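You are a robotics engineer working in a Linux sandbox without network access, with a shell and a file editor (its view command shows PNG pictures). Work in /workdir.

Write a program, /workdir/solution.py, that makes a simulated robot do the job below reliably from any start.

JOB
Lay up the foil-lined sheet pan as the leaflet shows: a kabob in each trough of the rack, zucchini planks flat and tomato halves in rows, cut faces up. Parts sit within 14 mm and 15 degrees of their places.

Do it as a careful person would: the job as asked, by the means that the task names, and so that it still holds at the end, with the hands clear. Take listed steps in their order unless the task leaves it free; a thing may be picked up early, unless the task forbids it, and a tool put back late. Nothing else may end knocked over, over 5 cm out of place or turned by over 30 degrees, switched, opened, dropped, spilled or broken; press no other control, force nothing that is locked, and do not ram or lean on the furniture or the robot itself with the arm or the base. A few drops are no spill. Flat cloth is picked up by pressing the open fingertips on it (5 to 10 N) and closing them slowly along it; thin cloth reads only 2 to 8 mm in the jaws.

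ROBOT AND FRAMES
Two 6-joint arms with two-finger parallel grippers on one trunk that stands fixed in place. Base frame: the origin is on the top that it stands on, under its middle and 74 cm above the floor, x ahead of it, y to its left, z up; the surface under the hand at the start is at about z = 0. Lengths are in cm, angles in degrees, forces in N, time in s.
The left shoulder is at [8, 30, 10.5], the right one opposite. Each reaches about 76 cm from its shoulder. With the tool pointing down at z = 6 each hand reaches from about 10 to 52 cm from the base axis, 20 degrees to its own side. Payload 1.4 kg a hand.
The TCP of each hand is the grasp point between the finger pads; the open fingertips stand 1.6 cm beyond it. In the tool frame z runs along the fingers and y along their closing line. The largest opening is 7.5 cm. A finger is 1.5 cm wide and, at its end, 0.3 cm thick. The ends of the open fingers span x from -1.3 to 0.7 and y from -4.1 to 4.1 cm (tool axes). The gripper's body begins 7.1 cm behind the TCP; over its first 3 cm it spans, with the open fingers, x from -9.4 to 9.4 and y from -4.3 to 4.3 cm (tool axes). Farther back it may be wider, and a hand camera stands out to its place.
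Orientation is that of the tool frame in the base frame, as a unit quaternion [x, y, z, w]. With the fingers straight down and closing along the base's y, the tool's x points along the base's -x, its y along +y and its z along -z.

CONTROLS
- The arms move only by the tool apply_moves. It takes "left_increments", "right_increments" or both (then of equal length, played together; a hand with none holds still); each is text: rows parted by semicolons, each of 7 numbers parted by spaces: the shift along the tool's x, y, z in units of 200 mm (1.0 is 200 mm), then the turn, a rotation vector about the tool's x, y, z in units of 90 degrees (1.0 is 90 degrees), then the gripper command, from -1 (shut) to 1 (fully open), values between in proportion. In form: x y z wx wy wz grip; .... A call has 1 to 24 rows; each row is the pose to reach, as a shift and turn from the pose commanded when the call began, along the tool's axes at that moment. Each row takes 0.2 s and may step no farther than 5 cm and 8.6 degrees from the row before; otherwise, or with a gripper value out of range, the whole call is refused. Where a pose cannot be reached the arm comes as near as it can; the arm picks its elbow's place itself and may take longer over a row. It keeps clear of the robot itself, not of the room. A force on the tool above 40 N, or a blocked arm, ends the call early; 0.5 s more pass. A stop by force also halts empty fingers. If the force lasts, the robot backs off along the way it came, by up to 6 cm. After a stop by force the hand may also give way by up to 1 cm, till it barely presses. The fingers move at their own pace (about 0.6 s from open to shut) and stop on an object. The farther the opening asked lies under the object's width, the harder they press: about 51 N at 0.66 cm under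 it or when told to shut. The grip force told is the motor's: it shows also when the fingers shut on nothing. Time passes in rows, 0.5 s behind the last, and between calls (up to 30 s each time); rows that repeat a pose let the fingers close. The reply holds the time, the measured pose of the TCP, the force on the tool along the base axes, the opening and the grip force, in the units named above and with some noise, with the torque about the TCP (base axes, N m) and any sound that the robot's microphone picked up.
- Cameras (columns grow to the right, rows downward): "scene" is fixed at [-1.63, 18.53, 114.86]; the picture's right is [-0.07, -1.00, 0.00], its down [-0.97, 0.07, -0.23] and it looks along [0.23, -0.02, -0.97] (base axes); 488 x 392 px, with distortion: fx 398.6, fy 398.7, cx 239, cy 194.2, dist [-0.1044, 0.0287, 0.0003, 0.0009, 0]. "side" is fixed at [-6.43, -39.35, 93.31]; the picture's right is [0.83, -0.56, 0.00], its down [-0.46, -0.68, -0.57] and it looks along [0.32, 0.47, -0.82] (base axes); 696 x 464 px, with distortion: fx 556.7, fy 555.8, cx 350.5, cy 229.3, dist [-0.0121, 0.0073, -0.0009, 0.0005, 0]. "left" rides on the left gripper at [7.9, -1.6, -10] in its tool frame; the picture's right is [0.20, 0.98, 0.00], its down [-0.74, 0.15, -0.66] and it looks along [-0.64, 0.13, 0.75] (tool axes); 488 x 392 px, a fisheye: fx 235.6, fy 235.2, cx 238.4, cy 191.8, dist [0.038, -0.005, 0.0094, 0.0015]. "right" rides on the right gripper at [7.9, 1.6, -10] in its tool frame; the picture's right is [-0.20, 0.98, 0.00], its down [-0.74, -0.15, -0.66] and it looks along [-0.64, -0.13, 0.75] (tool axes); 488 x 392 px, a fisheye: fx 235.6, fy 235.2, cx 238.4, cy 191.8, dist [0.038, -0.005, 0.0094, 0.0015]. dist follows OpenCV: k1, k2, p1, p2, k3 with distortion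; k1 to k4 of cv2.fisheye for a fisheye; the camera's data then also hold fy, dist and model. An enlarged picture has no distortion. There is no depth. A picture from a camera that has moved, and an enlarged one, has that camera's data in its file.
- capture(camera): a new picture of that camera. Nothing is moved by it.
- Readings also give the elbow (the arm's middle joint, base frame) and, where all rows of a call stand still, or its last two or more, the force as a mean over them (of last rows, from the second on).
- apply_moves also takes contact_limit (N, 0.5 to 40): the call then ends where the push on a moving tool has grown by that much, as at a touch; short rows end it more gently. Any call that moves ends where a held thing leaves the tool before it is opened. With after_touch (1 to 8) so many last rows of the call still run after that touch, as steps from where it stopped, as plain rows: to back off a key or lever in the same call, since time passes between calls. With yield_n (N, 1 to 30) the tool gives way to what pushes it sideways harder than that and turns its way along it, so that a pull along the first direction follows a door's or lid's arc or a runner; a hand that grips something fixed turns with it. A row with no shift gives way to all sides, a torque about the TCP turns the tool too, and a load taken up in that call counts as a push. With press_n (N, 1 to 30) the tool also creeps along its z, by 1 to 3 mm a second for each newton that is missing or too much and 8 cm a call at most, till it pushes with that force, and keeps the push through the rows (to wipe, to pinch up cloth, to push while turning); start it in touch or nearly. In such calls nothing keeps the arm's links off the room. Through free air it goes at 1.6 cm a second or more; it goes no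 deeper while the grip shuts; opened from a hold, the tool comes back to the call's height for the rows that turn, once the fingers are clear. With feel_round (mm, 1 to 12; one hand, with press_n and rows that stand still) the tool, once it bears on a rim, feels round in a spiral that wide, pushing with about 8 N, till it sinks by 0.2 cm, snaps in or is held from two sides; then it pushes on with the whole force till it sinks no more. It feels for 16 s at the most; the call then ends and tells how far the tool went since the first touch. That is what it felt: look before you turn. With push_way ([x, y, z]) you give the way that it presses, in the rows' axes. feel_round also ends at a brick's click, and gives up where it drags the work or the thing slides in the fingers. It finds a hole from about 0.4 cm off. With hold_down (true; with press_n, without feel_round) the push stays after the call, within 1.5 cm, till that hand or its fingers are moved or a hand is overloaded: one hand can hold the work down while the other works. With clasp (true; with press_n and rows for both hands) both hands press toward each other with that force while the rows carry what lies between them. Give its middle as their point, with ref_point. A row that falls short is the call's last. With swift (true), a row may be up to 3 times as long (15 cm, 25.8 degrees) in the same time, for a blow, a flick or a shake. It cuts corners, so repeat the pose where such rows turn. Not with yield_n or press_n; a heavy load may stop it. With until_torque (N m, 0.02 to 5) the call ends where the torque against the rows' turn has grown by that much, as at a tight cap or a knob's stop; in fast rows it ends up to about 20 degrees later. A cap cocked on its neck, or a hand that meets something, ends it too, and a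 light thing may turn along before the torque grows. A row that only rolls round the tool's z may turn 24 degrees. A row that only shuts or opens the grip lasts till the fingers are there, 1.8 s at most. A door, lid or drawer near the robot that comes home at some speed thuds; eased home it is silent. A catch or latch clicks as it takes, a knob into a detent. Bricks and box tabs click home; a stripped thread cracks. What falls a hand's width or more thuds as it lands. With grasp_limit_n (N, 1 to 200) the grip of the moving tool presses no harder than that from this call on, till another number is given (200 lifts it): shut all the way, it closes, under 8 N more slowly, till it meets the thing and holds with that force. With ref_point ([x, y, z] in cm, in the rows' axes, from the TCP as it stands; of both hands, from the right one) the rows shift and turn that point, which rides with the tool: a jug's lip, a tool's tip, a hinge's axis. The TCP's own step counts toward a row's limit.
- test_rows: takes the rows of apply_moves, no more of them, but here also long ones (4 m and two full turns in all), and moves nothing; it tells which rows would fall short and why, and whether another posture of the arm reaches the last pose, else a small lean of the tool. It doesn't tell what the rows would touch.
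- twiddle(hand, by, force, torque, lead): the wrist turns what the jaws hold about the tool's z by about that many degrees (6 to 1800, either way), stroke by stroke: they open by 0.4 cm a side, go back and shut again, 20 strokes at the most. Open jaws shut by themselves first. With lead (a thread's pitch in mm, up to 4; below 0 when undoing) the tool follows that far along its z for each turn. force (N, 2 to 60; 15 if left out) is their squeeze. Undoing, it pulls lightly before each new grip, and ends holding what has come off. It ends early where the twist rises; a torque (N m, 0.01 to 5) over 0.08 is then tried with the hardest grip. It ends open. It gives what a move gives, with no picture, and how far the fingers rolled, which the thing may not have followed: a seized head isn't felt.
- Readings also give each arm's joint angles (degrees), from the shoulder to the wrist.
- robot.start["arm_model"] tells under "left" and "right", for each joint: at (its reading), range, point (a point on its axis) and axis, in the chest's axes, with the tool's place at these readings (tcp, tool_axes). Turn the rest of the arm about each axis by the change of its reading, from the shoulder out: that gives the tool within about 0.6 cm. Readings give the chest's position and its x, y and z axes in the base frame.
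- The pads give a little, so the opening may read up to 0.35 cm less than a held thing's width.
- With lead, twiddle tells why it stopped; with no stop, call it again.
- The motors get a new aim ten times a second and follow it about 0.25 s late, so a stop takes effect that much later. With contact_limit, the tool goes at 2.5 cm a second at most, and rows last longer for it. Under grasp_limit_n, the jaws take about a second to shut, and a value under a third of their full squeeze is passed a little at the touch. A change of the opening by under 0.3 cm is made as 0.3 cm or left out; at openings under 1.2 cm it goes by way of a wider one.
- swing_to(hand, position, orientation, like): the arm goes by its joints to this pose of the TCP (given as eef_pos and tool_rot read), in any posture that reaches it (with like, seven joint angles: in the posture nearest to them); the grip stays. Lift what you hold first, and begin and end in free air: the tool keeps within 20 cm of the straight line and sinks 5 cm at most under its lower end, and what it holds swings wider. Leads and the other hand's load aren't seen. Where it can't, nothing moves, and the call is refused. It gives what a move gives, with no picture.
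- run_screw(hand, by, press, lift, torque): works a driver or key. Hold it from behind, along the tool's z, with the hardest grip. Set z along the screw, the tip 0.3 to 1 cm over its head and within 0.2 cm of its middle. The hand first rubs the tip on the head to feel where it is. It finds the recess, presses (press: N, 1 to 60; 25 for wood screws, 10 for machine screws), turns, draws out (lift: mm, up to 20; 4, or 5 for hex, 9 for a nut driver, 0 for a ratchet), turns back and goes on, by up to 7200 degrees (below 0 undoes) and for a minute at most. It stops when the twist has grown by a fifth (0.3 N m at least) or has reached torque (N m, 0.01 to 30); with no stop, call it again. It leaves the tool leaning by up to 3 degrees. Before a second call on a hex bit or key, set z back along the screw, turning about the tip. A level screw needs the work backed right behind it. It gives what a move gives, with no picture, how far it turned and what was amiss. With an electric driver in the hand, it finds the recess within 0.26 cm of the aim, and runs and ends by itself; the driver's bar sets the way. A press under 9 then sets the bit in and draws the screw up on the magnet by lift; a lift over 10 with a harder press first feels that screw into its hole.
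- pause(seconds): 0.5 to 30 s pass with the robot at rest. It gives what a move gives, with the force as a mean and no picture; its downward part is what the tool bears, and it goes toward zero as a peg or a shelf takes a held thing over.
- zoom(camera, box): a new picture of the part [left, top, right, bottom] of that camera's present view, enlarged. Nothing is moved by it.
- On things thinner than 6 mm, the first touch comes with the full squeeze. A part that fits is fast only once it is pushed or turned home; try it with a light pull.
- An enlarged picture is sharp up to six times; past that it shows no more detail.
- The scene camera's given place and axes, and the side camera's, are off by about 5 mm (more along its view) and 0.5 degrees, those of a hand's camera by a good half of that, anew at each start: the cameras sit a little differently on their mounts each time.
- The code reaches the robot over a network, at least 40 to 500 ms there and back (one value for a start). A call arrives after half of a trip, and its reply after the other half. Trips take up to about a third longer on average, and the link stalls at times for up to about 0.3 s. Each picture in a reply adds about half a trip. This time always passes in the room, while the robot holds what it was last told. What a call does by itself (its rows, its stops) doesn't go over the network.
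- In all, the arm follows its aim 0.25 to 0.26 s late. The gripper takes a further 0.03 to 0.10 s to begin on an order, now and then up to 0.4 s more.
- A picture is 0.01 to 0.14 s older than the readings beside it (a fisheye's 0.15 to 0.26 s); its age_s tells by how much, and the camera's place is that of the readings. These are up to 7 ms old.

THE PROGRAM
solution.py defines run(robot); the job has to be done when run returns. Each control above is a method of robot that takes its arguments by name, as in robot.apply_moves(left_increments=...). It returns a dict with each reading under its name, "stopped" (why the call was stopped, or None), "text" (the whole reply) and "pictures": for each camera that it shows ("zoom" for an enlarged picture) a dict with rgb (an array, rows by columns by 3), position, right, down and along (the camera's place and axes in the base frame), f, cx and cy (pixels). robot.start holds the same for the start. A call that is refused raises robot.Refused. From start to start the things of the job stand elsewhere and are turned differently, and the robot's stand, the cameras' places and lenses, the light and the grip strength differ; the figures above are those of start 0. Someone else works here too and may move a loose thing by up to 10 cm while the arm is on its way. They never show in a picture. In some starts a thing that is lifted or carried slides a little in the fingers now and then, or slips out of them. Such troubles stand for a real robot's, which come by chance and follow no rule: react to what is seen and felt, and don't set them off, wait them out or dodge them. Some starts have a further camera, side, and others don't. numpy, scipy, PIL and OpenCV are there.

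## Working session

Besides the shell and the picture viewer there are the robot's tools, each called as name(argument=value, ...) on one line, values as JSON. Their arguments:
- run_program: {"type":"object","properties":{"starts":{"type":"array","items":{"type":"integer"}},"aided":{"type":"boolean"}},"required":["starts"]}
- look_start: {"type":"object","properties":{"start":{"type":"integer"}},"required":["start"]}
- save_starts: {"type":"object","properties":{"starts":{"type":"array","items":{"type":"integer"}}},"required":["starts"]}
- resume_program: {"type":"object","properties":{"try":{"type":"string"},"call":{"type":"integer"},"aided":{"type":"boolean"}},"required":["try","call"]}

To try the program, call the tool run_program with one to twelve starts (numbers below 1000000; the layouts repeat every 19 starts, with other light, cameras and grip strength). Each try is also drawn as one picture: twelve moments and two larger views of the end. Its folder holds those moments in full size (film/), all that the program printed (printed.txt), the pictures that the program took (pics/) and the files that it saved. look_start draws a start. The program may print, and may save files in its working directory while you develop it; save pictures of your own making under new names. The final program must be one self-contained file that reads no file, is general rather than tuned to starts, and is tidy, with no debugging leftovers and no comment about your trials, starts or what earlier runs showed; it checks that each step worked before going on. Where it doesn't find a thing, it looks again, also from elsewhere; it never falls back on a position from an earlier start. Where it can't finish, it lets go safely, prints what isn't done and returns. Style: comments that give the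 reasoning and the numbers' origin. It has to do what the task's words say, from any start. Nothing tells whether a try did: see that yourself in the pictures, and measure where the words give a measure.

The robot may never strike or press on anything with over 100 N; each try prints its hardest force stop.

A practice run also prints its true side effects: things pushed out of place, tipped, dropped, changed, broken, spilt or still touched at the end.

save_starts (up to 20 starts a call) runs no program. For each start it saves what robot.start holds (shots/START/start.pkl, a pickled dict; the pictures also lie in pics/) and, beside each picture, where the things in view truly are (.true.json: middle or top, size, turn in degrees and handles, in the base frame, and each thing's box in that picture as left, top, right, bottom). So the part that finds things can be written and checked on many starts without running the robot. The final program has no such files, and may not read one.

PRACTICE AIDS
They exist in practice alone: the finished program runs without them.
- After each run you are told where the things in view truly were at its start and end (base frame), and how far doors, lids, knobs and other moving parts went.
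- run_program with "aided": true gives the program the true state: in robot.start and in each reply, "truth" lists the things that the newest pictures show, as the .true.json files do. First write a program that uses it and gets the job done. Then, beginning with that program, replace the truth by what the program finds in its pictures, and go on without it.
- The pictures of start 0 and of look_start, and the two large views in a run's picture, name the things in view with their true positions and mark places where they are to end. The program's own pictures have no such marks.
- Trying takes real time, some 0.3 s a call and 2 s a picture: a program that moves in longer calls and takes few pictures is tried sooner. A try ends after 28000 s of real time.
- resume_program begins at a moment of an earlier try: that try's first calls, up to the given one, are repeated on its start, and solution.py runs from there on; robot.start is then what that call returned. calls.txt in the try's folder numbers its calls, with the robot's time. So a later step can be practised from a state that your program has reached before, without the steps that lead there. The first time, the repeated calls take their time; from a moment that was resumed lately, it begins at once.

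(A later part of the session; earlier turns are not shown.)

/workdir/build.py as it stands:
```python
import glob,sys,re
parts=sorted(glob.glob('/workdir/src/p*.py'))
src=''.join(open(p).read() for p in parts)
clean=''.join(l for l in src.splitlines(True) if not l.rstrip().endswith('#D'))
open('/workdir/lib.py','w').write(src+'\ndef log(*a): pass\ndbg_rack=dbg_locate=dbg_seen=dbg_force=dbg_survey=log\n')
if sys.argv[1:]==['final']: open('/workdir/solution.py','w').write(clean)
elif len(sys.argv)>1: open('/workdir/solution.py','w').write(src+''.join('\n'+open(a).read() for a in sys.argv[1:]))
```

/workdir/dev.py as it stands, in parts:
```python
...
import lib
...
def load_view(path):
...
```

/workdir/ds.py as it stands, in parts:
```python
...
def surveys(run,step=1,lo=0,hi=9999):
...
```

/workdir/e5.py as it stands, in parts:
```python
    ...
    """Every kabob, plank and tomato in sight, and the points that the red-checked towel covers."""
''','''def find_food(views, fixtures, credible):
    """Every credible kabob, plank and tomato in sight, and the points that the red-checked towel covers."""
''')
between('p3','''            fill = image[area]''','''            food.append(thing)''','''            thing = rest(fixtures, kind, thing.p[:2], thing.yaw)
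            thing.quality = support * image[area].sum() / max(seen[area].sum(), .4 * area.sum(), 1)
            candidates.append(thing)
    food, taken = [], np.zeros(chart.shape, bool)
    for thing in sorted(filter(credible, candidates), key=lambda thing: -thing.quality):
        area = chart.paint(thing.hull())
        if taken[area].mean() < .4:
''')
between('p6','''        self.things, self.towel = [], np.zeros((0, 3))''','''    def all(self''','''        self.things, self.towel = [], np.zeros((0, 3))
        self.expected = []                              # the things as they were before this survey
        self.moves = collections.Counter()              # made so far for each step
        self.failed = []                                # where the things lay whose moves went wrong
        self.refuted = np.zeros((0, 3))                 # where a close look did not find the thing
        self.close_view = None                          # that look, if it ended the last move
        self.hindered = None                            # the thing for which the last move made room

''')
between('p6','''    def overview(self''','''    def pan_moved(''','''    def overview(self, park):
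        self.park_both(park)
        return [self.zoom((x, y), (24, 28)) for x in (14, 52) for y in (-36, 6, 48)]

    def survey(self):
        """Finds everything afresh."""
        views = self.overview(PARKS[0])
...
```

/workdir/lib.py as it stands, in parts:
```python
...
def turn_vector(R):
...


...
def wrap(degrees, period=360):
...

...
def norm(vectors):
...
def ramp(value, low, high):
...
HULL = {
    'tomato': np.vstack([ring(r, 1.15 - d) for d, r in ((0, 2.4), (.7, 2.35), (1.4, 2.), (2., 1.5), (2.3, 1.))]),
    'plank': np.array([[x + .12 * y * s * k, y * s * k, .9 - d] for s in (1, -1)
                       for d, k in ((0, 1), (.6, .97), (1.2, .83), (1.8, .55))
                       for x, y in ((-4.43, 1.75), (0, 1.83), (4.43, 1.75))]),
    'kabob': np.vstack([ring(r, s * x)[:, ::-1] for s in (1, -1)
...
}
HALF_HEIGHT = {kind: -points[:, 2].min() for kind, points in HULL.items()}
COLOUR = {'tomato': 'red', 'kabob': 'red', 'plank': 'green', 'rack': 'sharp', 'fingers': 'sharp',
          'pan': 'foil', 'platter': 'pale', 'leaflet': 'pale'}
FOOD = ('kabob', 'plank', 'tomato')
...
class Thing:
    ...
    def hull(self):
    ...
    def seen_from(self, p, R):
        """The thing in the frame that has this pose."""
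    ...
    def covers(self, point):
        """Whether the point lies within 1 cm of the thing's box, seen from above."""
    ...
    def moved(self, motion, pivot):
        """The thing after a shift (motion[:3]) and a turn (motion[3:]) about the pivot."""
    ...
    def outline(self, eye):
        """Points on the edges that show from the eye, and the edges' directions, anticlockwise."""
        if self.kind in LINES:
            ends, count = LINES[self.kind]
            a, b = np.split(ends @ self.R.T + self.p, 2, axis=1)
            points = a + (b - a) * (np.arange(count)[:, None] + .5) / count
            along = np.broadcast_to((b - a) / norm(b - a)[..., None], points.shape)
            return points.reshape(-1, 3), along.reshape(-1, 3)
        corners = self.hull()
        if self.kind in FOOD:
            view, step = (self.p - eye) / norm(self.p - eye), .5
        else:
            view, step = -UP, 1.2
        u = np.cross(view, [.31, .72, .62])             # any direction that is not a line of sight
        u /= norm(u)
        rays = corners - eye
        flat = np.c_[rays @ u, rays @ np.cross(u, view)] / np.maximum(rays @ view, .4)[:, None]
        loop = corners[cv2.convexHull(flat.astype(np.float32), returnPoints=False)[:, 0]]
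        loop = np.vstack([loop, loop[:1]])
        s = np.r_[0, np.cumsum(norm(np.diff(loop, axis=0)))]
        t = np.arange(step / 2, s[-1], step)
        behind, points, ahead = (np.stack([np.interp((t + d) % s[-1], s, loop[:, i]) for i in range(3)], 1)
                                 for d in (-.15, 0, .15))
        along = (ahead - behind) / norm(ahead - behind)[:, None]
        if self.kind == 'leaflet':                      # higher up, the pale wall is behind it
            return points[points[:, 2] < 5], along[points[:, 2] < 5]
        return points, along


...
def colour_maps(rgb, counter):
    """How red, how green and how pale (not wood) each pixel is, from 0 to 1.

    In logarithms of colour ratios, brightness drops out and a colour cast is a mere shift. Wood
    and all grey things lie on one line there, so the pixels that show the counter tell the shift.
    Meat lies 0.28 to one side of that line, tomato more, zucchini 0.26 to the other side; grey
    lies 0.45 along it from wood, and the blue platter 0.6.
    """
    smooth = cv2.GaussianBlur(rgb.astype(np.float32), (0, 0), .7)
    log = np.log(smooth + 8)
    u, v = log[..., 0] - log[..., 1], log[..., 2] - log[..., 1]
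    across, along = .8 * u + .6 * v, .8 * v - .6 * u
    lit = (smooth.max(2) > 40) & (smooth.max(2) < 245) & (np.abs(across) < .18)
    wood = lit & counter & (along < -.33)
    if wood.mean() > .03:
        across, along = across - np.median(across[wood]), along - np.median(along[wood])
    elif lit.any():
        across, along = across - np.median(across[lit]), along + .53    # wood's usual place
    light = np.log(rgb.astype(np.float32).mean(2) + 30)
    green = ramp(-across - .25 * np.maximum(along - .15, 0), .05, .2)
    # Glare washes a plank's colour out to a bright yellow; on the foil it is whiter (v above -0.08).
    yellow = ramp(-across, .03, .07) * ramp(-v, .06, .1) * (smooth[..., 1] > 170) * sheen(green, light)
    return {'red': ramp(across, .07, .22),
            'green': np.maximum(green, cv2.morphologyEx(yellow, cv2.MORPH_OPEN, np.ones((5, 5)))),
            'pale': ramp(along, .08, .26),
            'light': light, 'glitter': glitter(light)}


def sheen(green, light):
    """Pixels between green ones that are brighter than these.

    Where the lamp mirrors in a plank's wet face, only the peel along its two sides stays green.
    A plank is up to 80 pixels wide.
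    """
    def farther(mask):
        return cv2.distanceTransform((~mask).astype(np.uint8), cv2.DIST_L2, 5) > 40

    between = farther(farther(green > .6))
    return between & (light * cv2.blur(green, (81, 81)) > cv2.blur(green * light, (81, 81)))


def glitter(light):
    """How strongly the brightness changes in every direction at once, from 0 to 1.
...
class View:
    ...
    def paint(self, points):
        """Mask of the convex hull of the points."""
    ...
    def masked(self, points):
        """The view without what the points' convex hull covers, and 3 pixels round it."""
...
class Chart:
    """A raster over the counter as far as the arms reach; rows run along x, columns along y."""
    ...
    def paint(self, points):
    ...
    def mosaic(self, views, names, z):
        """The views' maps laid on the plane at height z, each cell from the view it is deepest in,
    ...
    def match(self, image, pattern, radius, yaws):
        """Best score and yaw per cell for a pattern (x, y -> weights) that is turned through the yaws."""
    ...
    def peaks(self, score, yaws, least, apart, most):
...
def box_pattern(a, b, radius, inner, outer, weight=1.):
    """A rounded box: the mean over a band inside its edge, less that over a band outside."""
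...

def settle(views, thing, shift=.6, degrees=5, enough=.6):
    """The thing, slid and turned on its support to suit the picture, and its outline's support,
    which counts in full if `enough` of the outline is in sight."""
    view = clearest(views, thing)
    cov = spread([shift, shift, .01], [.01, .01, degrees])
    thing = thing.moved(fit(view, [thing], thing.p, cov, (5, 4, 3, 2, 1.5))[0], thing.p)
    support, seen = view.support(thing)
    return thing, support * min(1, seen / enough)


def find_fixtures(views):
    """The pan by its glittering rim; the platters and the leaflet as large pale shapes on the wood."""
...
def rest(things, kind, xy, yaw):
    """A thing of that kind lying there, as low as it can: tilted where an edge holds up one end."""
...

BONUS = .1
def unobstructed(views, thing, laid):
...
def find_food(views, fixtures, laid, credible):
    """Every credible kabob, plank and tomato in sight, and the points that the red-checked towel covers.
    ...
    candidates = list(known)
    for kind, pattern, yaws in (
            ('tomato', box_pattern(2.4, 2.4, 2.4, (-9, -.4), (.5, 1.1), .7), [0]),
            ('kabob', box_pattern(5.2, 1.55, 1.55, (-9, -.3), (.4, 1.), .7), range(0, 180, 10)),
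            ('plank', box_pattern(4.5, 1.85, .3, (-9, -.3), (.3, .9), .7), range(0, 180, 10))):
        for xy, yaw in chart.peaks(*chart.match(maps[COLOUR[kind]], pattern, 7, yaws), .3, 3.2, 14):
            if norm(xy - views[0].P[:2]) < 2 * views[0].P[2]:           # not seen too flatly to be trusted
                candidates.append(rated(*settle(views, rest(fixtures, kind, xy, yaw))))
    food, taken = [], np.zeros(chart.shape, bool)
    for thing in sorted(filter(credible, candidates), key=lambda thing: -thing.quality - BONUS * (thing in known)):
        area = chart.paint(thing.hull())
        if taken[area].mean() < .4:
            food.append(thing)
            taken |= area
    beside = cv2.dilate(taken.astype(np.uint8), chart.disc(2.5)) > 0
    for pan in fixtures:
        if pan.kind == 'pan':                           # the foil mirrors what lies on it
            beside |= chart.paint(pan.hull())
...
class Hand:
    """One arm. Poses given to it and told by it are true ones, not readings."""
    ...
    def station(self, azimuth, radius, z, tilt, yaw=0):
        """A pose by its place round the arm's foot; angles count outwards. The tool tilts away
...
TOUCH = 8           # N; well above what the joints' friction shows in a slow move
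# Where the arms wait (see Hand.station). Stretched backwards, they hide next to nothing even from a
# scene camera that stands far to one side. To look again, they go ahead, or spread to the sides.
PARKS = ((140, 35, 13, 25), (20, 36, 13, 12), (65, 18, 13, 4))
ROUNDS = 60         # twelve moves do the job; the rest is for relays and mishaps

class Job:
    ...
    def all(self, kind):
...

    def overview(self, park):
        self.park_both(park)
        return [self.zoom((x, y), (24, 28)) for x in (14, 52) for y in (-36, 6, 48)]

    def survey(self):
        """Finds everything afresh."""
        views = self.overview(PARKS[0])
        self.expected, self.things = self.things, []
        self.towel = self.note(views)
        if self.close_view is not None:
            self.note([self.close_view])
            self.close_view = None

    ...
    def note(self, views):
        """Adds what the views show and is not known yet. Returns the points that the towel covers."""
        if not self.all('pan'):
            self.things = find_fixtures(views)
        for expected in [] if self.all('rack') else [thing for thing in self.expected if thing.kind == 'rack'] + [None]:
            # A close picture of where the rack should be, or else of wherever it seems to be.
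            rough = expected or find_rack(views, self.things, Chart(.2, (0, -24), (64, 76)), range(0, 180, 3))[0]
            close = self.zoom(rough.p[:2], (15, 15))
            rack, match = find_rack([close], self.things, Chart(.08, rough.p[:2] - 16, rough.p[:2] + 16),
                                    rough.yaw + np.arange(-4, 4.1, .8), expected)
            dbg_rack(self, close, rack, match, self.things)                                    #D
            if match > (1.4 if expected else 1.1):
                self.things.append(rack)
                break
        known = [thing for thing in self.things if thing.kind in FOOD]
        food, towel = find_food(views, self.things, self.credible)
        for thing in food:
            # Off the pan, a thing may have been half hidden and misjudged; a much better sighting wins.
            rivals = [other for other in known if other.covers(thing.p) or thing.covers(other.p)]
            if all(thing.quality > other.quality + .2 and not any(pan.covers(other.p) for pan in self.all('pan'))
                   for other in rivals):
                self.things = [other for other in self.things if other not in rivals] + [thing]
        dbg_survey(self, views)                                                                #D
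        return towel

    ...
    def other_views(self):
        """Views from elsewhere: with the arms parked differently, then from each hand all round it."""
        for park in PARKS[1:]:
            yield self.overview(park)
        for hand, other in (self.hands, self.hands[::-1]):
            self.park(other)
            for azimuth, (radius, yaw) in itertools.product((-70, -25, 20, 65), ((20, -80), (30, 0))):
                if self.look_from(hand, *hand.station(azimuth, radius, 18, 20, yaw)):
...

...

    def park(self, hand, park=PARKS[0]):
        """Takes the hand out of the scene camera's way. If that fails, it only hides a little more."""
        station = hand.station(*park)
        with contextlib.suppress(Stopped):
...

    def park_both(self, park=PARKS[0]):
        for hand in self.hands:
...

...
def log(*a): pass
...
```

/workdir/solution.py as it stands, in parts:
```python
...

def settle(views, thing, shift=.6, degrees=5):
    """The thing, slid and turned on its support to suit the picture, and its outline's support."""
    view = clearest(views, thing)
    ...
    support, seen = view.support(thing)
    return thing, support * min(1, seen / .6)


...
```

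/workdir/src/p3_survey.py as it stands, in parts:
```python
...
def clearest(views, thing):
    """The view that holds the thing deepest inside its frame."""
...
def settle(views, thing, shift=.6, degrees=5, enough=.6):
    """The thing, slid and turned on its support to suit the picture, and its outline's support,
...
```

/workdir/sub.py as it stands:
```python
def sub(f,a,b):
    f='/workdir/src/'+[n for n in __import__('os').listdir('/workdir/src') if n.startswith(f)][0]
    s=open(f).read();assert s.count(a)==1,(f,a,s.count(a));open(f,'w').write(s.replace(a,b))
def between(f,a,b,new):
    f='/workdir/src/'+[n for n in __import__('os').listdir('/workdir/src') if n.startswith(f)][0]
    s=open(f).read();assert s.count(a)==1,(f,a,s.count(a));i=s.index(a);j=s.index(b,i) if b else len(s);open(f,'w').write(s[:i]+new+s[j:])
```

View /tmp/a.png

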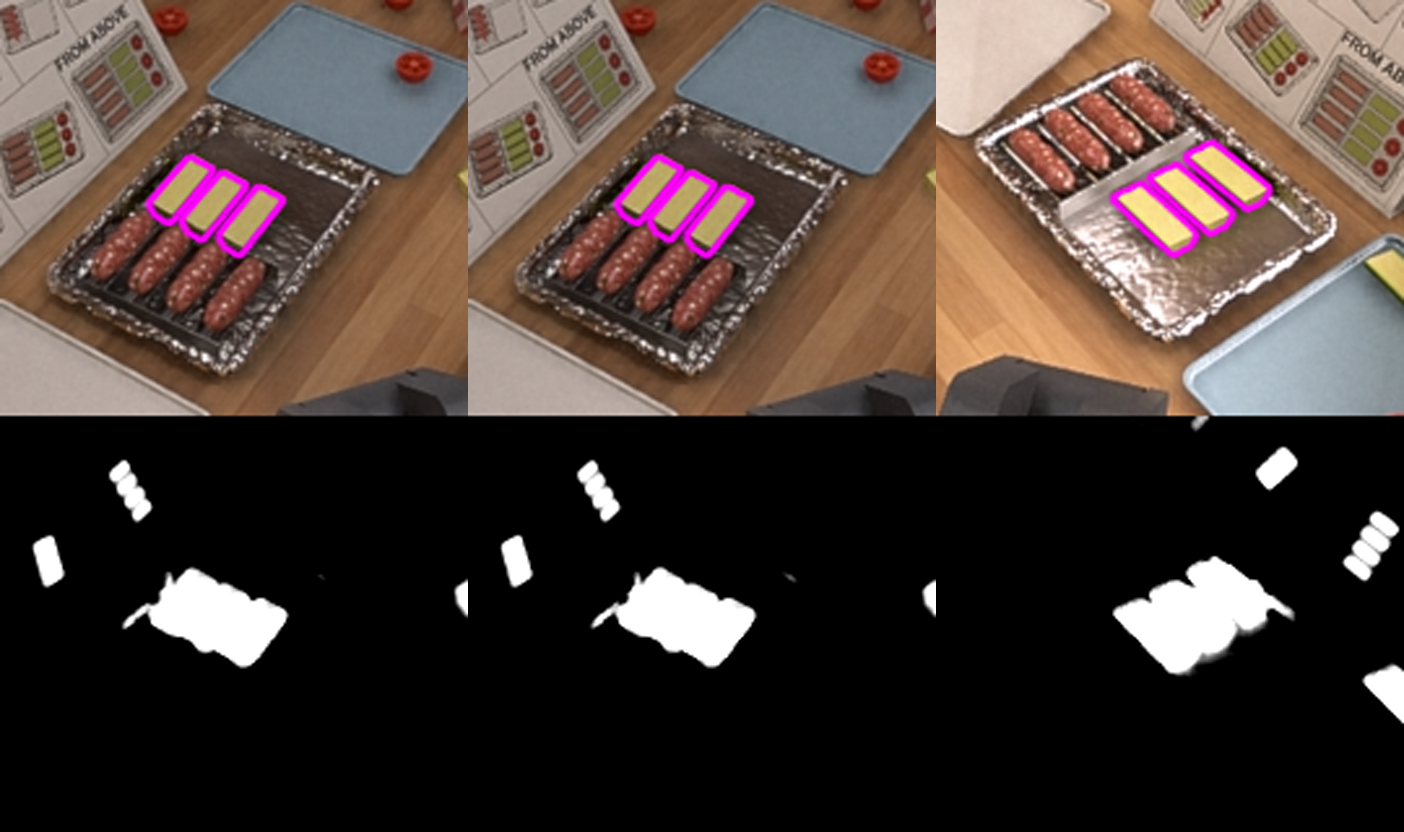

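```bash
cd /workdir; cp src/p3_survey.py /tmp/p3_memory.py; cat > r5.py <<'E'
"""plank fit: green hull against flesh face"""
from ds import *
from truth import things as tthings
import sys
rng=np.random.default_rng(1)
HULL['face']=HULL['plank'][HULL['plank'][:,2]>.8]*[1,.95,1];COLOUR['face']='flesh';lib.FOOD=FOOD+('face',)
def addflesh(v,lo,hi):
    g=v.maps['green'];L=cv2.GaussianBlur(v.maps['light'],(0,0),.7)
    top=cv2.dilate(L*cv2.erode((g>.6).astype(np.float32),np.ones((3,3))),np.ones((17,17)))
    v.maps['flesh']=g*ramp(L-top,lo,hi)
for run in sys.argv[2:]:
    R={}
    for n,fs,th,rec in surveys(run,int(sys.argv[1]),30,1900):
        pt=[t for t in th if t.kind=='pan'][0]
        fx=[t for t in rec if t.kind in('pan','platter','leaflet')];ps=fx[0]
        on=[t.seen_from(pt.p,pt.R) for t in th if t.kind=='plank' and pt.covers(t.p)]
        on=[Thing(q.kind,ps.p+ps.R@q.p,ps.R@q.R) for q in on]
        if not on: continue
        V=[load_view(f) for f in fs[:6]]
        for tr in on:
            t=tr.moved(np.r_[rng.normal(0,.3,2),0,0,0,rng.normal(0,.04)],tr.p);v=clearest(V,t)
            for mode in('green',(-.6,-.25),(-.45,-.15),(-.3,-.1)):
                if mode!='green': addflesh(v,*mode)
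                s,sup=settle([v],t if mode=='green' else Thing('face',t.p,t.R))
                R.setdefault(mode,[]).append([*(s.p-tr.p)[:2],norm((s.p-tr.p)[:2]),abs(wrap(s.yaw-tr.yaw,180)),sup])
    for k in R:
        E=np.array(R[k]);print(run[5:],k,len(E),'bias',E[:,:2].mean(0),'err p90 %.2f max %.2f'%(np.percentile(E[:,2],90),E[:,2].max()),'yaw %.0f'%E[:,3].max(),'sup min %.2f med %.2f'%(E[:,4].min(),np.median(E[:,4])))
E
python3 r5.py 3 runs/056_* runs/049_* runs/046_start58
```

```text
056_start243 green 49 bias [0.26 0.05] err p90 0.38 max 0.49 yaw 6 sup min 0.23 med 0.49
056_start243 (-0.6, -0.25) 49 bias [0.13 0.09] err p90 0.24 max 0.35 yaw 1 sup min 0.74 med 0.93
056_start243 (-0.45, -0.15) 49 bias [0.14 0.07] err p90 0.25 max 0.35 yaw 1 sup min 0.73 med 0.92
056_start243 (-0.3, -0.1) 49 bias [0.14 0.04] err p90 0.25 max 0.35 yaw 2 sup min 0.71 med 0.88
056_start252 green 22 bias [-0.08 -0.57] err p90 0.74 max 0.87 yaw 4 sup min 0.29 med 0.60
056_start252 (-0.6, -0.25) 22 bias [-0.   -0.16] err p90 0.26 max 0.34 yaw 2 sup min 0.61 med 0.93
056_start252 (-0.45, -0.15) 22 bias [ 0.   -0.17] err p90 0.27 max 0.27 yaw 2 sup min 0.67 med 0.92
056_start252 (-0.3, -0.1) 22 bias [ 0.01 -0.17] err p90 0.27 max 0.29 yaw 3 sup min 0.77 med 0.89
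056_start256 green 27 bias [ 0.08 -0.02] err p90 0.66 max 0.74 yaw 4 sup min 0.31 med 0.55
056_start256 (-0.6, -0.25) 27 bias [ 0.02 -0.08] err p90 0.23 max 0.29 yaw 2 sup min 0.79 med 0.87
056_start256 (-0.45, -0.15) 27 bias [ 0.02 -0.07] err p90 0.14 max 0.19 yaw 3 sup min 0.86 med 0.89
056_start256 (-0.3, -0.1) 27 bias [ 0.02 -0.03] err p90 0.11 max 0.14 yaw 3 sup min 0.85 med 0.87
049_start64 green 10 bias [-0.11  0.06] err p90 0.25 max 0.25 yaw 3 sup min 0.64 med 0.68
049_start64 (-0.6, -0.25) 10 bias [-0.06  0.05] err p90 0.12 max 0.13 yaw 1 sup min 0.93 med 0.93
049_start64 (-0.45, -0.15) 10 bias [-0.06  0.05] err p90 0.13 max 0.13 yaw 1 sup min 0.91 med 0.92
049_start64 (-0.3, -0.1) 10 bias [-0.05  0.05] err p90 0.14 max 0.14 yaw 1 sup min 0.84 med 0.86
049_start65 green 9 bias [-0.15  0.15] err p90 0.29 max 0.32 yaw 2 sup min 0.79 med 0.86
049_start65 (-0.6, -0.25) 9 bias [-0.08  0.2 ] err p90 0.26 max 0.28 yaw 1 sup min 0.91 med 0.92
049_start65 (-0.45, -0.15) 9 bias [-0.09  0.19] err p90 0.26 max 0.26 yaw 1 sup min 0.92 med 0.93
049_start65 (-0.3, -0.1) 9 bias [-0.1   0.17] err p90 0.25 max 0.25 yaw 1 sup min 0.87 med 0.89
049_start70 green 7 bias [-0.1   0.09] err p90 0.25 max 0.25 yaw 4 sup min 0.63 med 0.82
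049_start70 (-0.6, -0.25) 7 bias [-0.08  0.11] err p90 0.18 max 0.20 yaw 1 sup min 0.91 med 0.91
049_start70 (-0.45, -0.15) 7 bias [-0.08  0.11] err p90 0.18 max 0.19 yaw 1 sup min 0.91 med 0.92
049_start70 (-0.3, -0.1) 7 bias [-0.08  0.1 ] err p90 0.17 max 0.18 yaw 2 sup min 0.85 med 0.87
049_start76 green 9 bias [-0.03 -0.1 ] err p90 0.15 max 0.16 yaw 1 sup min 0.86 med 0.88
049_start76 (-0.6, -0.25) 9 bias [ 0.   -0.08] err p90 0.12 max 0.12 yaw 1 sup min 0.87 med 0.89
049_start76 (-0.45, -0.15) 9 bias [ 0.02 -0.09] err p90 0.15 max 0.15 yaw 1 sup min 0.88 med 0.92
049_start76 (-0.3, -0.1) 9 bias [ 0.02 -0.09] err p90 0.16 max 0.16 yaw 1 sup min 0.86 med 0.88
046_start58 green 9 bias [-0.09  0.14] err p90 0.21 max 0.22 yaw 1 sup min 0.72 med 0.83
046_start58 (-0.6, -0.25) 9 bias [0.01 0.13] err p90 0.18 max 0.20 yaw 1 sup min 0.90 med 0.91
046_start58 (-0.45, -0.15) 9 bias [-0.    0.12] err p90 0.16 max 0.18 yaw 1 sup min 0.91 med 0.92
046_start58 (-0.3, -0.1) 9 bias [-0.02  0.11] err p90 0.16 max 0.17 yaw 2 sup min 0.86 med 0.87
```

```bash
cd /workdir; cat > r6.py <<'E'
from ds import *
import re
def addflesh(v,lo,hi,w):
    g=v.maps['green'];L=cv2.GaussianBlur(v.maps['light'],(0,0),.7)
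    top=cv2.dilate(L*cv2.erode((g>.6).astype(np.float32),np.ones((3,3))),np.ones((w,w)))
    return g*ramp(L-top,lo,hi)
ims=[]
for run in ('056_start243','049_start70','049_start64','046_start58','056_start256','049_start76'):
    run='runs/'+run
    P=sorted((f for f in glob.glob(run+'/pics/*.png') if not os.path.basename(f).startswith('000')),key=lambda f:int(os.path.basename(f).split('_')[0]))
    F=dict(zip([int(l.split()[0]) for l in open(run+'/calls.txt') if l.split()[3] in('zoom','capture')],P))
    N=[int(l.split()[1]) for l in open(run+'/log.txt') if 'seen plank' in l]
    row=[]
    for n in (N[0],N[8]):
        v=load_view(F[n]);f=addflesh(v,-.6,-.25,17)
        im=np.hstack([v.rgb[...,::-1][40:330,90:400],np.dstack([f*255,f*255,v.maps['green']*255]).astype(np.uint8)[40:330,90:400]]);row.append(im)
    ims.append(np.hstack(row))
cv2.imwrite('/tmp/a.png',cv2.resize(np.vstack(ims),None,fx=.85,fy=.85,interpolation=cv2.INTER_AREA))
E
python3 r6.py
```

```text
(no output)
```

View /tmp/a.png

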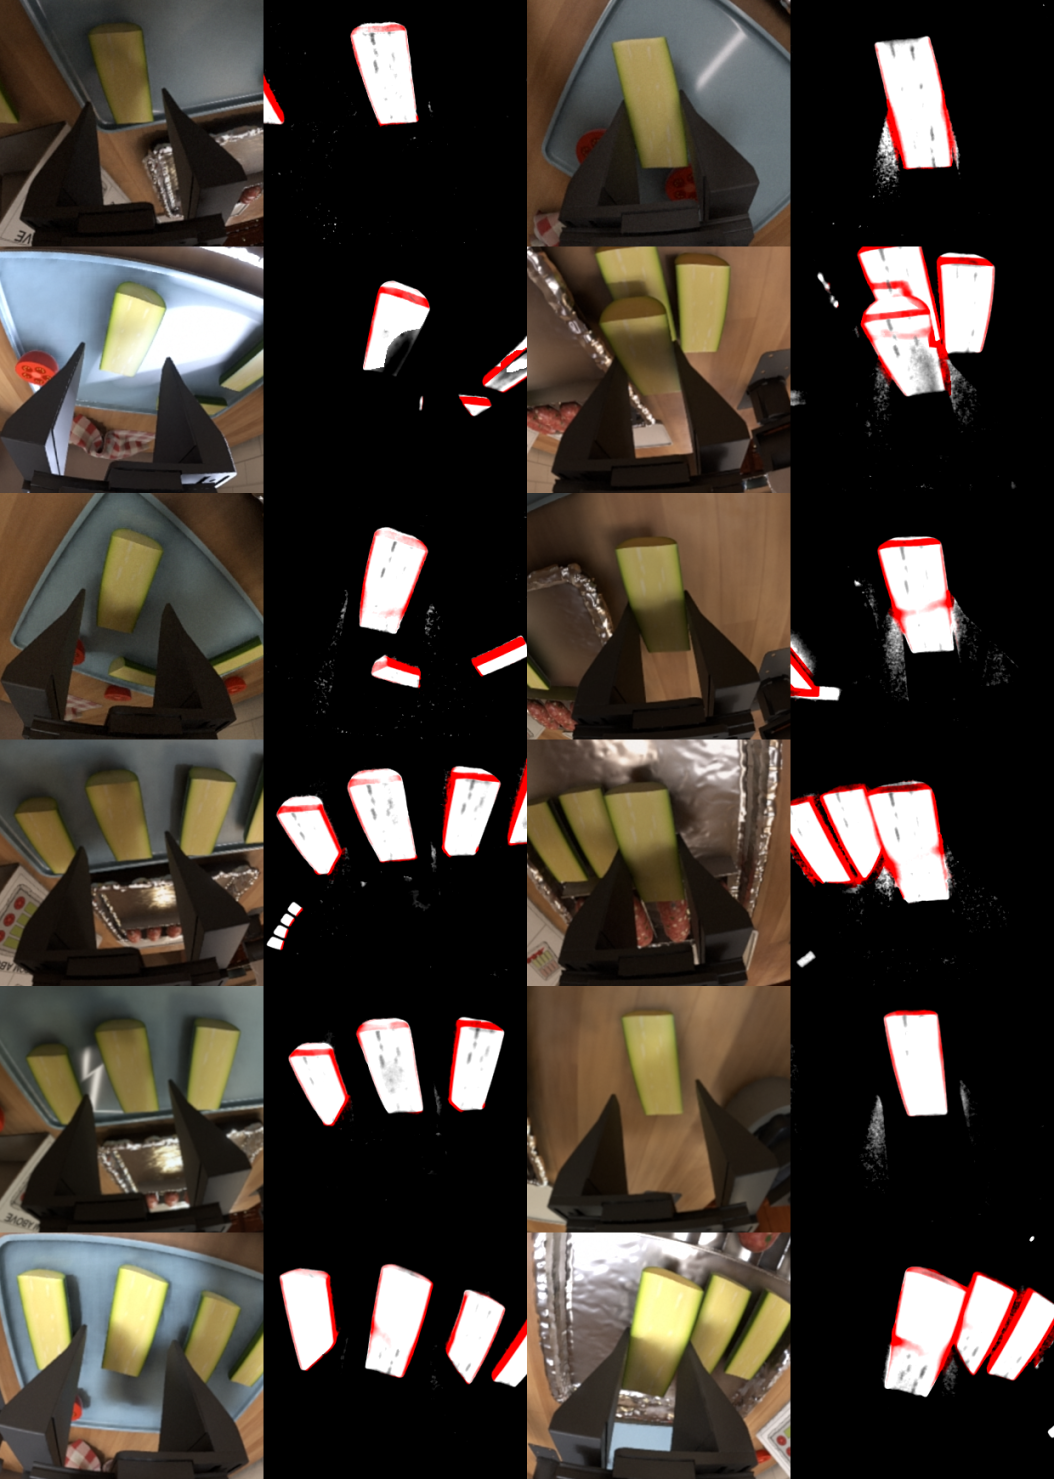

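```bash
cd /workdir; cp lib.py lib_green.py; python3 - <<'E'
from sub import *
between('p3','BONUS = .1','    food, taken = ','''def find_food(views, fixtures, credible):
    """Every credible kabob, plank and tomato in sight, and the points that the red-checked towel covers.

    A plank is found by its cut face: seen at a slant, a row of whole planks is one green patch.
    """
    chart = Chart(.25)
    for card in fixtures:
        if card.kind == 'leaflet':                      # it hides things, and its drawings have the food's colours
            views = [view.masked(card.hull()) for view in views]
    maps, seen = chart.mosaic(views, ['red', 'flesh'], 2.)
    candidates = []
    for kind, shape, pattern, yaws in (
            ('tomato', 'tomato', box_pattern(2.4, 2.4, 2.4, (-9, -.4), (.5, 1.1), .7), [0]),
            ('kabob', 'kabob', box_pattern(5.2, 1.55, 1.55, (-9, -.3), (.4, 1.), .7), range(0, 180, 10)),
            ('plank', 'face', box_pattern(4.5, 1.75, .3, (-9, -.3), (.3, .9), .7), range(0, 180, 10))):
        image = maps[COLOUR[shape]]
        for xy, yaw in chart.peaks(*chart.match(image, pattern, 7, yaws), .3, 3.2, 14):
            if norm(xy - views[0].P[:2]) > 2 * views[0].P[2]:           # seen too flatly to be trusted
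                continue
            thing = rest(fixtures, kind, xy, yaw)
            thing, support = settle(views, Thing(shape, thing.p, thing.R))
            area = chart.paint(thing.p + (thing.hull() - thing.p) * .85)
            thing = rest(fixtures, kind, thing.p[:2], thing.yaw)
            thing.quality = support * image[area].sum() / max(seen[area].sum(), .4 * area.sum(), 1)
            candidates.append(thing)
''')
sub('p3',' - BONUS * (thing in known)','')
sub('p3','''def settle(views, thing, shift=.6, degrees=5, enough=.6):
    """The thing, slid and turned on its support to suit the picture, and its outline's support,
    which counts in full if `enough` of the outline is in sight."""''','''def settle(views, thing, shift=.6, degrees=5):
    """The thing, slid and turned on its support to suit the picture, and its outline's support."""''')
sub('p3','min(1, seen / enough)','min(1, seen / .6)')
sub('p1','''HALF_HEIGHT = {''','''HULL['face'] = HULL['plank'][HULL['plank'][:, 2] > .8] * [1, .95, 1]       # a plank's cut face, within the peel
HALF_HEIGHT = {''')
sub('p1',"""'plank': 'green', 'rack': 'sharp', 'fingers': 'sharp',
          'pan'""","""'plank': 'green', 'face': 'flesh',
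          'rack': 'sharp', 'fingers': 'sharp', 'pan'""")
sub('p1','        if self.kind in FOOD:\n            view, step','        if self.kind in (*FOOD, \'face\'):\n            view, step')
between('p2',"    return {'red': ramp(across","def sheen(",'''    green = np.maximum(green, cv2.morphologyEx(yellow, cv2.MORPH_OPEN, np.ones((5, 5))))
    return {'red': ramp(across, .07, .22), 'green': green, 'flesh': flesh(green, light),
            'pale': ramp(along, .08, .26), 'light': light, 'glitter': glitter(light)}


def flesh(green, light):
    """The brightest of the green. Peel and mirror images have under two thirds of its brightness."""
    light = cv2.GaussianBlur(light, (0, 0), .7)
    brightest = cv2.dilate(light * cv2.erode(np.float32(green > .6), np.ones((3, 3))), np.ones((17, 17)))
    return green * ramp(light - brightest, -.45, -.15)


''')
sub('p2','How red, how green and how pale (not wood) each pixel is, from 0 to 1.','How red, how green and how pale (not wood) each pixel is, from 0 to 1, and its brightness.')
E
python3 build.py
cat > r3.py <<'E'
"""find_food against truth on saved surveys: python3 r3.py step runs"""
from ds import *
import sys
for run in sys.argv[2:]:
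    r=dict(miss=[],fake=[]);E={};Q={}
    for n,fs,th,rec in surveys(run,int(sys.argv[1]),30,1900):
        pt=[t for t in th if t.kind=='pan'][0]
        fx=[t for t in rec if t.kind in('pan','platter','leaflet','rack')];ps=fx[0]
        on=[t.seen_from(pt.p,pt.R) for t in th if t.kind in FOOD]
        on=[Thing(q.kind,ps.p+ps.R@q.p,ps.R@q.R) for q in on]
        V=[load_view(f) for f in fs[:6]]
        cred=lambda t:t.quality>(.22 if any(o.kind==t.kind and norm(o.p-t.p)<1.2 for o in on) else .36)
        food=find_food(V,fx,cred)[0];used=set()
        for tr in on:
            c=[(norm((t.p-tr.p)[:2]),j) for j,t in enumerate(food) if t.kind==tr.kind]
            if c and min(c)[0]<2.6:
                used.add(min(c)[1]);k=tr.kind[0]+'LP'[int(ps.covers(tr.p))]
                E.setdefault(k,[]).append(min(c)[0]);Q.setdefault(k,[]).append(food[min(c)[1]].quality)
            else: r['miss'].append('%d%s(%.0f,%.0f)'%(n,tr.kind[0],*tr.p[:2]))
        r['fake']+=['%d%s(%.0f,%.0f)%.2f'%(n,t.kind[0],*t.p[:2],t.quality) for j,t in enumerate(food) if j not in used]
    print(run[5:],*['%s %.1f/q%.2f'%(k,max(E[k]),min(Q[k])) for k in sorted(E)],'miss',*r['miss'][:4],'fake',*r['fake'][:4],flush=True)
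E
export OMP_NUM_THREADS=1; (python3 r3.py 4 runs/056_* runs/049_* >/tmp/1.txt 2>&1 & python3 r3.py 4 runs/046_* runs/036_* runs/035_* > /tmp/2.txt 2>&1; wait; cat /tmp/1.txt /tmp/2.txt)
```

```text
056_start243 kL 0.4/q0.63 kP 0.4/q0.37 pL 1.8/q0.41 pP 0.3/q0.85 tL 0.7/q0.23 miss 327k(30,7) 538k(30,6) 538t(39,-38) 763t(39,-38) fake 763p(66,-23)0.40 877p(66,-23)0.41 963p(66,-23)0.40 1048p(66,-23)0.41
056_start252 kL 0.3/q0.80 kP 0.6/q0.55 pL 0.3/q0.84 pP 0.4/q0.66 tL 0.7/q0.72 miss fake
056_start256 kL 1.0/q0.77 kP 2.2/q0.50 pL 0.7/q0.57 pP 0.2/q0.82 tL 0.5/q0.84 tP 0.5/q0.69 miss 1678p(17,-15) fake 40t(-6,62)0.42 158t(-6,61)0.39 274t(-7,62)0.44 397t(-6,61)0.38
049_start64 kL 0.1/q0.74 kP 0.2/q0.66 pL 0.3/q0.85 pP 0.1/q0.90 tL 0.2/q0.85 miss fake
049_start65 kL 0.2/q0.75 kP 0.3/q0.72 pL 0.8/q0.79 pP 0.3/q0.91 tL 0.6/q0.80 tP 0.3/q0.63 miss fake
049_start70 kL 0.5/q0.75 kP 0.3/q0.54 pL 0.3/q0.70 pP 0.2/q0.91 tL 0.5/q0.80 miss fake
049_start76 kL 0.3/q0.76 kP 0.2/q0.75 pL 0.3/q0.89 pP 0.2/q0.87 tL 0.5/q0.83 tP 0.2/q0.74 miss fake
046_start57 kL 0.6/q0.45 kP 0.2/q0.74 pL 0.4/q0.87 pP 0.1/q0.88 tL 0.5/q0.84 miss 39t(53,-11) 162t(53,-11) 293t(53,-11) fake
046_start58 kL 0.3/q0.77 kP 0.3/q0.67 pL 0.2/q0.88 pP 0.2/q0.90 tL 0.2/q0.81 tP 0.2/q0.64 miss fake
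046_start59 kL 0.3/q0.77 kP 0.3/q0.67 pL 0.3/q0.86 pP 0.1/q0.90 tL 0.4/q0.77 tP 0.3/q0.53 miss fake
046_start60 kL 0.1/q0.77 kP 0.1/q0.69 pL 0.2/q0.87 pP 0.1/q0.88 tL 0.2/q0.77 tP 0.1/q0.50 miss fake
046_start61 kL 0.3/q0.62 kP 0.6/q0.59 pL 0.3/q0.90 pP 0.1/q0.90 tL 0.8/q0.80 tP 0.3/q0.48 miss fake
046_start62 kL 0.2/q0.76 kP 0.1/q0.70 pL 0.1/q0.85 pP 0.1/q0.67 tL 0.2/q0.78 tP 0.1/q0.70 miss fake
036_start12 kL 0.1/q0.79 kP 0.2/q0.70 pL 0.2/q0.89 pP 0.1/q0.90 tL 0.3/q0.79 tP 0.6/q0.54 miss fake
036_start13 kL 0.4/q0.73 kP 0.3/q0.63 pL 0.3/q0.88 pP 0.2/q0.91 tL 0.3/q0.82 tP 0.1/q0.66 miss fake
036_start15 kL 0.9/q0.76 kP 0.5/q0.70 pL 0.3/q0.88 pP 0.2/q0.86 tL 0.4/q0.88 tP 0.2/q0.84 miss fake
036_start16 kL 0.2/q0.78 kP 0.2/q0.69 pL 0.6/q0.89 pP 0.3/q0.90 tL 0.8/q0.88 tP 0.4/q0.50 miss fake
036_start17 kL 0.9/q0.74 kP 0.5/q0.62 pL 0.4/q0.89 pP 0.2/q0.88 tL 0.4/q0.74 tP 0.4/q0.46 miss fake
036_start18 kL 0.3/q0.70 kP 0.3/q0.65 pL 0.2/q0.88 pP 0.1/q0.89 tL 0.3/q0.73 tP 0.4/q0.43 miss fake
035_start1 kL 0.1/q0.78 kP 0.3/q0.73 pL 0.4/q0.87 pP 0.2/q0.90 tL 0.4/q0.82 tP 0.3/q0.59 miss fake
035_start10 kL 0.4/q0.80 kP 0.2/q0.71 pL 0.3/q0.87 pP 0.2/q0.91 tL 0.2/q0.87 tP 0.3/q0.49 miss fake
035_start11 kL 0.1/q0.79 kP 0.1/q0.70 pL 0.6/q0.82 pP 0.1/q0.88 tL 0.6/q0.84 tP 0.2/q0.54 miss fake
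035_start4 kL 0.2/q0.76 kP 0.2/q0.70 pL 0.1/q0.88 pP 0.1/q0.90 tL 0.2/q0.86 tP 0.2/q0.63 miss fake
035_start6 kL 0.5/q0.76 kP 0.2/q0.74 pL 0.5/q0.88 pP 0.2/q0.91 tL 0.7/q0.82 tP 0.3/q0.62 miss fake
035_start9 kL 0.3/q0.75 kP 0.3/q0.68 pL 0.2/q0.89 pP 0.1/q0.90 tL 0.2/q0.81 tP 0.2/q0.64 miss fake
```

```bash
cd /workdir; python3 - <<'E'
from sub import *
sub('p6','''# Where the arms wait (see Hand.station). Stretched backwards, they hide next to nothing even from a
# scene camera that stands far to one side. To look again, they go ahead, or spread to the sides.
PARKS = ((140, 35, 13, 25), (20, 36, 13, 12), (65, 18, 13, 4))
''','''# Where the arms wait (see Hand.station). Stretched backwards, the right one as far as the wall lets
# it, they hide next to nothing even from a scene camera that stands far to one side.
WAITING = {'left': (138, 48, 13, 33), 'right': (140, 35, 13, 25)}
OTHER_PARKS = ((20, 36, 13, 12), (65, 18, 13, 4))       # for looking again: ahead, and spread to the sides
''')
sub('p6','def overview(self, park):','def overview(self, park=None):')
sub('p6','self.overview(PARKS[0])','self.overview()')
sub('p6','for park in PARKS[1:]:','for park in OTHER_PARKS:')
sub('p6','def park(self, hand, park=PARKS[0]):','def park(self, hand, park=None):')
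sub('p6','station = hand.station(*park)','station = hand.station(*(park or WAITING[hand.side]))')
sub('p6','def park_both(self, park=PARKS[0]):','def park_both(self, park=None):')
sub('p6','''            self.things = find_fixtures(views)
''','''            self.things = find_fixtures(views)
            for old, new in itertools.product([thing for thing in self.expected if thing.kind == 'pan'], self.all('pan')):
                motion = np.r_[new.p - old.p, turn_vector(new.R @ old.R.T)]        # a moved pan takes its load along
                self.expected = [thing.moved(motion, old.p) if old.covers(thing.p) else thing for thing in self.expected]
''')
E
grep -n PARKS src/*.py c10.py c6.py; python3 build.py; cat c10.py
```

```text
src/p6_job.py:17:OTHER_PARKS = ((20, 36, 13, 12), (65, 18, 13, 4))       # for looking again: ahead, and spread to the sides
src/p6_job.py:115:        for park in OTHER_PARKS:
c10.py:12:            r=route(h,(p,R),h.station(*PARKS[0]),rel,5);T.append(time.time()-t0)
c6.py:16:    for h in J.hands: h.p,h.R=h.station(*PARKS[0])
c6.py:24:        r=route(h,(put.p+back(put.R,max(7-put.p[2],1)),put.R),h.station(*PARKS[0]),J.relief(),5)
from c6 import *
np.set_printoptions(precision=1,suppress=True,linewidth=200)
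rng=np.random.default_rng(int(sys.argv[1]));bad=0;n=0;T=[]
for L in map(int,sys.argv[2:]):
    J=layout(L);rel=J.relief()
    for h in J.hands:
        k=0
        while k<25:
            p=np.r_[rng.uniform(12,68),rng.uniform(-55,70),7];R=tool_axes(rng.uniform(0,360),rng.choice(TILTS),rng.choice([0,0,0,-15,15]))
            if h.strain(p,R)==np.inf or h.strain(p-back(R,4.5),R)==np.inf or rel.body_room(h.side,p-back(R,4.5),R,.5).min()<.4 or rel.room(finger_points(5)@R.T+p-back(R,4.5),.2).min()<0: continue
            k+=1;n+=1;t0=time.time()
            r=route(h,(p,R),h.station(*PARKS[0]),rel,5);T.append(time.time()-t0)
            if not r: bad+=1;print(L,h.side,p,np.array(tool_angles(R)),posture(h.side,p,R)[0])
print(bad,n,np.mean(T),np.max(T))
```

```bash
cd /workdir; sed -i 's/PARKS\[0\]/WAITING[h.side]/' c10.py; sed -i 's/h.station(\*PARKS\[0\])/h.station(*WAITING[h.side])/' c6.py; export OMP_NUM_THREADS=1; (python3 c10.py 1 0 1 2 3 4 5 6 7 8 9 > /tmp/1.txt 2>&1 & python3 c10.py 2 10 11 12 13 14 15 16 17 18 >/tmp/2.txt 2>&1; wait; tail -8 /tmp/1.txt /tmp/2.txt); python3 build.py shim.py
```

```text
tail: option used in invalid context -- 8
```

```bash
cat /tmp/1.txt /tmp/2.txt | tail -n 20
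```

```text
9 right [13.6 16.3  7. ] [21.5 47.  15. ] [ 89.4  20.8 101.3  24.2 -37.7 -62.7]
1 500 0.19621400308609008 0.8932170867919922
11 right [ 19.4 -25.4   7. ] [ 13.9 -30.    0. ] [ 16.5  11.3 117.7  80.9   1.3  -2.3]
12 right [ 14.7 -43.8   7. ] [ -3.4 -10.   15. ] [-49.4   0.7 121.   76.    3.   47.7]
18 right [ 14.4 -36.8   7. ] [-110.5  -30.   -15. ] [-69.7   0.5 131.2  80.4   9.  -42.2]
3 450 0.21169104364183214 1.1177921295166016
```

run_program(starts=[243,252,256], aided=true)

```text
start 243: the program ran to its end; ended at 1027 s after 556 calls; force stops 0; side effects: none; picture: runs/057_start243/film.png
truly, at the start (base frame, cm): foil-lined sheet pan middle [37.8, -1.9, 1.2], turned 1.0 degrees; kabob rack middle [32.2, 28.5, 1.7], turned 1.0 degrees; shaped beef kabob middle [46.3, 37.0, 1.9], turned 3.0 degrees; zucchini plank middle [8.6, -12.2, 0.9], turned 35.0 degrees; shaped beef kabob middle [45.8, 31.6, 1.9], turned -1.0 degrees; zucchini plank middle [31.2, -25.2, 1.3], turned -3.0 degrees; shaped beef kabob middle [46.5, 22.6, 1.9], turned -86.0 degrees; zucchini plank middle [61.6, -32.1, 0.9], turned -104.0 degrees; shaped beef kabob middle [59.2, 34.3, 1.5], turned -79.0 degrees; zucchini plank middle [49.3, -28.4, 1.3], turned -95.0 degrees; tomato half middle [30.9, -39.5, 1.6], turned -90.0 degrees; tomato half middle [40.0, -37.7, 1.6], turned 113.0 degrees; tomato half middle [50.9, -42.0, 1.6], turned -63.0 degrees; meat platter middle [39.0, 28.7, 0.6], turned -89.0 degrees; vegetable platter middle [39.4, -33.5, 0.6], turned -90.0 degrees; checked tea towel middle [35.6, -64.0, 1.8], its own corners [[32.6, -56.0, 0.1], [26.8, -61.8, 1.8], [42.5, -74.5, 0.1], [49.5, -59.7, 0.1]], 33% lying open
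truly, at the end (base frame, cm): foil-lined sheet pan middle [37.8, -1.9, 1.2], turned 1.0 degrees; kabob rack middle [37.6, 6.5, 1.7], turned -90.0 degrees; shaped beef kabob middle [35.1, 6.5, 2.9], turned -90.0 degrees; zucchini plank middle [35.4, -5.6, 1.3], turned 91.0 degrees; shaped beef kabob middle [40.0, 6.5, 2.8], turned -90.0 degrees; zucchini plank middle [40.3, -5.4, 1.3], turned 91.0 degrees; shaped beef kabob middle [44.7, 6.5, 2.9], turned 90.0 degrees; zucchini plank middle [30.4, -5.5, 1.3], turned -89.0 degrees; shaped beef kabob middle [30.4, 6.7, 2.8], turned 90.0 degrees; zucchini plank middle [45.5, -5.6, 1.3], turned -89.0 degrees; tomato half middle [44.5, -13.6, 1.6], turned -42.0 degrees; tomato half middle [31.4, -13.7, 1.6], turned 164.0 degrees; tomato half middle [37.8, -13.6, 1.6], turned 142.0 degrees
The plank needs another try: it is not where it was seen.
The pan is laid up as the leaflet shows.

start 252: the program ran to its end; ended at 1399 s after 754 calls; force stops 0; side effects: none; picture: runs/057_start252/film.png
truly, at the start (base frame, cm): foil-lined sheet pan middle [38.6, -2.9, 1.2], turned 1.0 degrees; kabob rack middle [26.0, 34.9, 1.8], turned 144.0 degrees; shaped beef kabob middle [43.5, 47.0, 1.5], turned 124.0 degrees; zucchini plank middle [13.3, -4.8, 0.9], turned -83.0 degrees; shaped beef kabob middle [61.8, 32.9, 1.5], turned 70.0 degrees; zucchini plank middle [16.2, -28.3, 0.9], turned -115.0 degrees; shaped beef kabob middle [46.9, 26.8, 1.9], turned 2.0 degrees; zucchini plank middle [42.7, -29.2, 1.3], turned -88.0 degrees; shaped beef kabob middle [46.3, 21.4, 1.9], turned -2.0 degrees; zucchini plank middle [49.3, -28.4, 1.3], turned -95.0 degrees; tomato half middle [32.8, -39.5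, 1.6], turned -94.0 degrees; tomato half middle [42.0, -52.8, 1.2], turned -136.0 degrees; tomato half middle [65.5, -31.0, 1.2], turned -125.0 degrees; meat platter middle [39.4, 29.5, 0.6], turned -90.0 degrees; vegetable platter middle [39.4, -33.5, 0.6], turned -90.0 degrees; checked tea towel middle [35.6, -64.0, 1.8], its own corners [[32.6, -56.0, 0.1], [26.8, -61.8, 1.8], [42.5, -74.5, 0.1], [49.5, -59.7, 0.1]], 33% lying open
truly, at the end (base frame, cm): foil-lined sheet pan middle [38.6, -2.9, 1.2], turned 1.0 degrees; kabob rack middle [38.5, 5.7, 1.7], turned 91.0 degrees; shaped beef kabob middle [36.1, 5.7, 2.9], turned 91.0 degrees; zucchini plank middle [41.2, -6.3, 1.3], turned -88.0 degrees; shaped beef kabob middle [31.4, 5.8, 2.9], turned 91.0 degrees; zucchini plank middle [31.2, -6.4, 1.3], turned 92.0 degrees; shaped beef kabob middle [45.7, 5.8, 2.8], turned -89.0 degrees; zucchini plank middle [46.0, -5.8, 1.3], turned -87.0 degrees; shaped beef kabob middle [40.9, 5.7, 2.9], turned -89.0 degrees; zucchini plank middle [36.3, -6.4, 1.3], turned -88.0 degrees; tomato half middle [45.2, -14.7, 1.6], turned -117.0 degrees; tomato half middle [32.5, -14.6, 1.6], turned -135.0 degrees; tomato half middle [38.9, -14.5, 1.6], turned -16.0 degrees
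The plank needs another try: the held thing left the tool.
The tomato needs another try: it is not where it was seen.
The kabob needs another try: it is not where it was seen.
The kabob needs another try: it is not where it was seen.
The kabob needs another try: it is not where it was seen.
The pan is laid up as the leaflet shows.

start 256: the program ran to its end; ended at 836 s after 511 calls; force stops 0; side effects: none; picture: runs/057_start256/film.png
truly, at the start (base frame, cm): foil-lined sheet pan middle [37.4, 3.0, 1.2], turned 0.0 degrees; kabob rack middle [25.1, 34.3, 1.8], turned 5.0 degrees; shaped beef kabob middle [59.8, 35.8, 1.5], turned -19.0 degrees; zucchini plank middle [13.4, -2.8, 0.9], turned -67.0 degrees; shaped beef kabob middle [39.3, 42.3, 1.9], turned -153.0 degrees; zucchini plank middle [36.1, -23.4, 1.3], turned -93.0 degrees; shaped beef kabob middle [44.2, 36.6, 1.9], turned 19.0 degrees; zucchini plank middle [42.7, -24.2, 1.3], turned -88.0 degrees; shaped beef kabob middle [42.4, 29.5, 1.9], turned -150.0 degrees; zucchini plank middle [49.3, -23.4, 1.3], turned -95.0 degrees; tomato half middle [35.7, -34.6, 1.6], turned -126.0 degrees; tomato half middle [61.1, -21.6, 1.2], turned 54.0 degrees; tomato half middle [51.5, -37.6, 1.6], turned -174.0 degrees; vegetable platter middle [39.4, -28.5, 0.6], turned -90.0 degrees; meat platter middle [36.2, 37.0, 0.6], turned -73.0 degrees; checked tea towel middle [35.6, -59.0, 1.8], its own corners [[32.6, -51.0, 0.1], [26.8, -56.8, 1.8], [42.5, -69.5, 0.1], [49.5, -54.7, 0.1]], 33% lying open
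truly, at the end (base frame, cm): foil-lined sheet pan middle [37.4, 3.0, 1.2], turned 0.0 degrees; kabob rack middle [37.2, 11.7, 1.7], turned -90.0 degrees; shaped beef kabob middle [30.0, 11.2, 2.9], turned -90.0 degrees; zucchini plank middle [34.9, -0.7, 1.3], turned -89.0 degrees; shaped beef kabob middle [34.8, 11.6, 2.8], turned 90.0 degrees; zucchini plank middle [39.6, -0.7, 1.3], turned -89.0 degrees; shaped beef kabob middle [44.3, 11.9, 2.9], turned -90.0 degrees; zucchini plank middle [44.7, -0.9, 1.3], turned -88.0 degrees; shaped beef kabob middle [39.6, 11.8, 2.9], turned 90.0 degrees; zucchini plank middle [29.9, -0.9, 1.3], turned -89.0 degrees; tomato half middle [43.8, -8.5, 1.6], turned -41.0 degrees; tomato half middle [30.9, -9.3, 1.6], turned 7.0 degrees; tomato half middle [37.3, -8.8, 1.6], turned -136.0 degrees
The tomato needs another try: it is not where it was seen.
The tomato needs another try: it is not where it was seen.
The pan is laid up as the leaflet shows.
```

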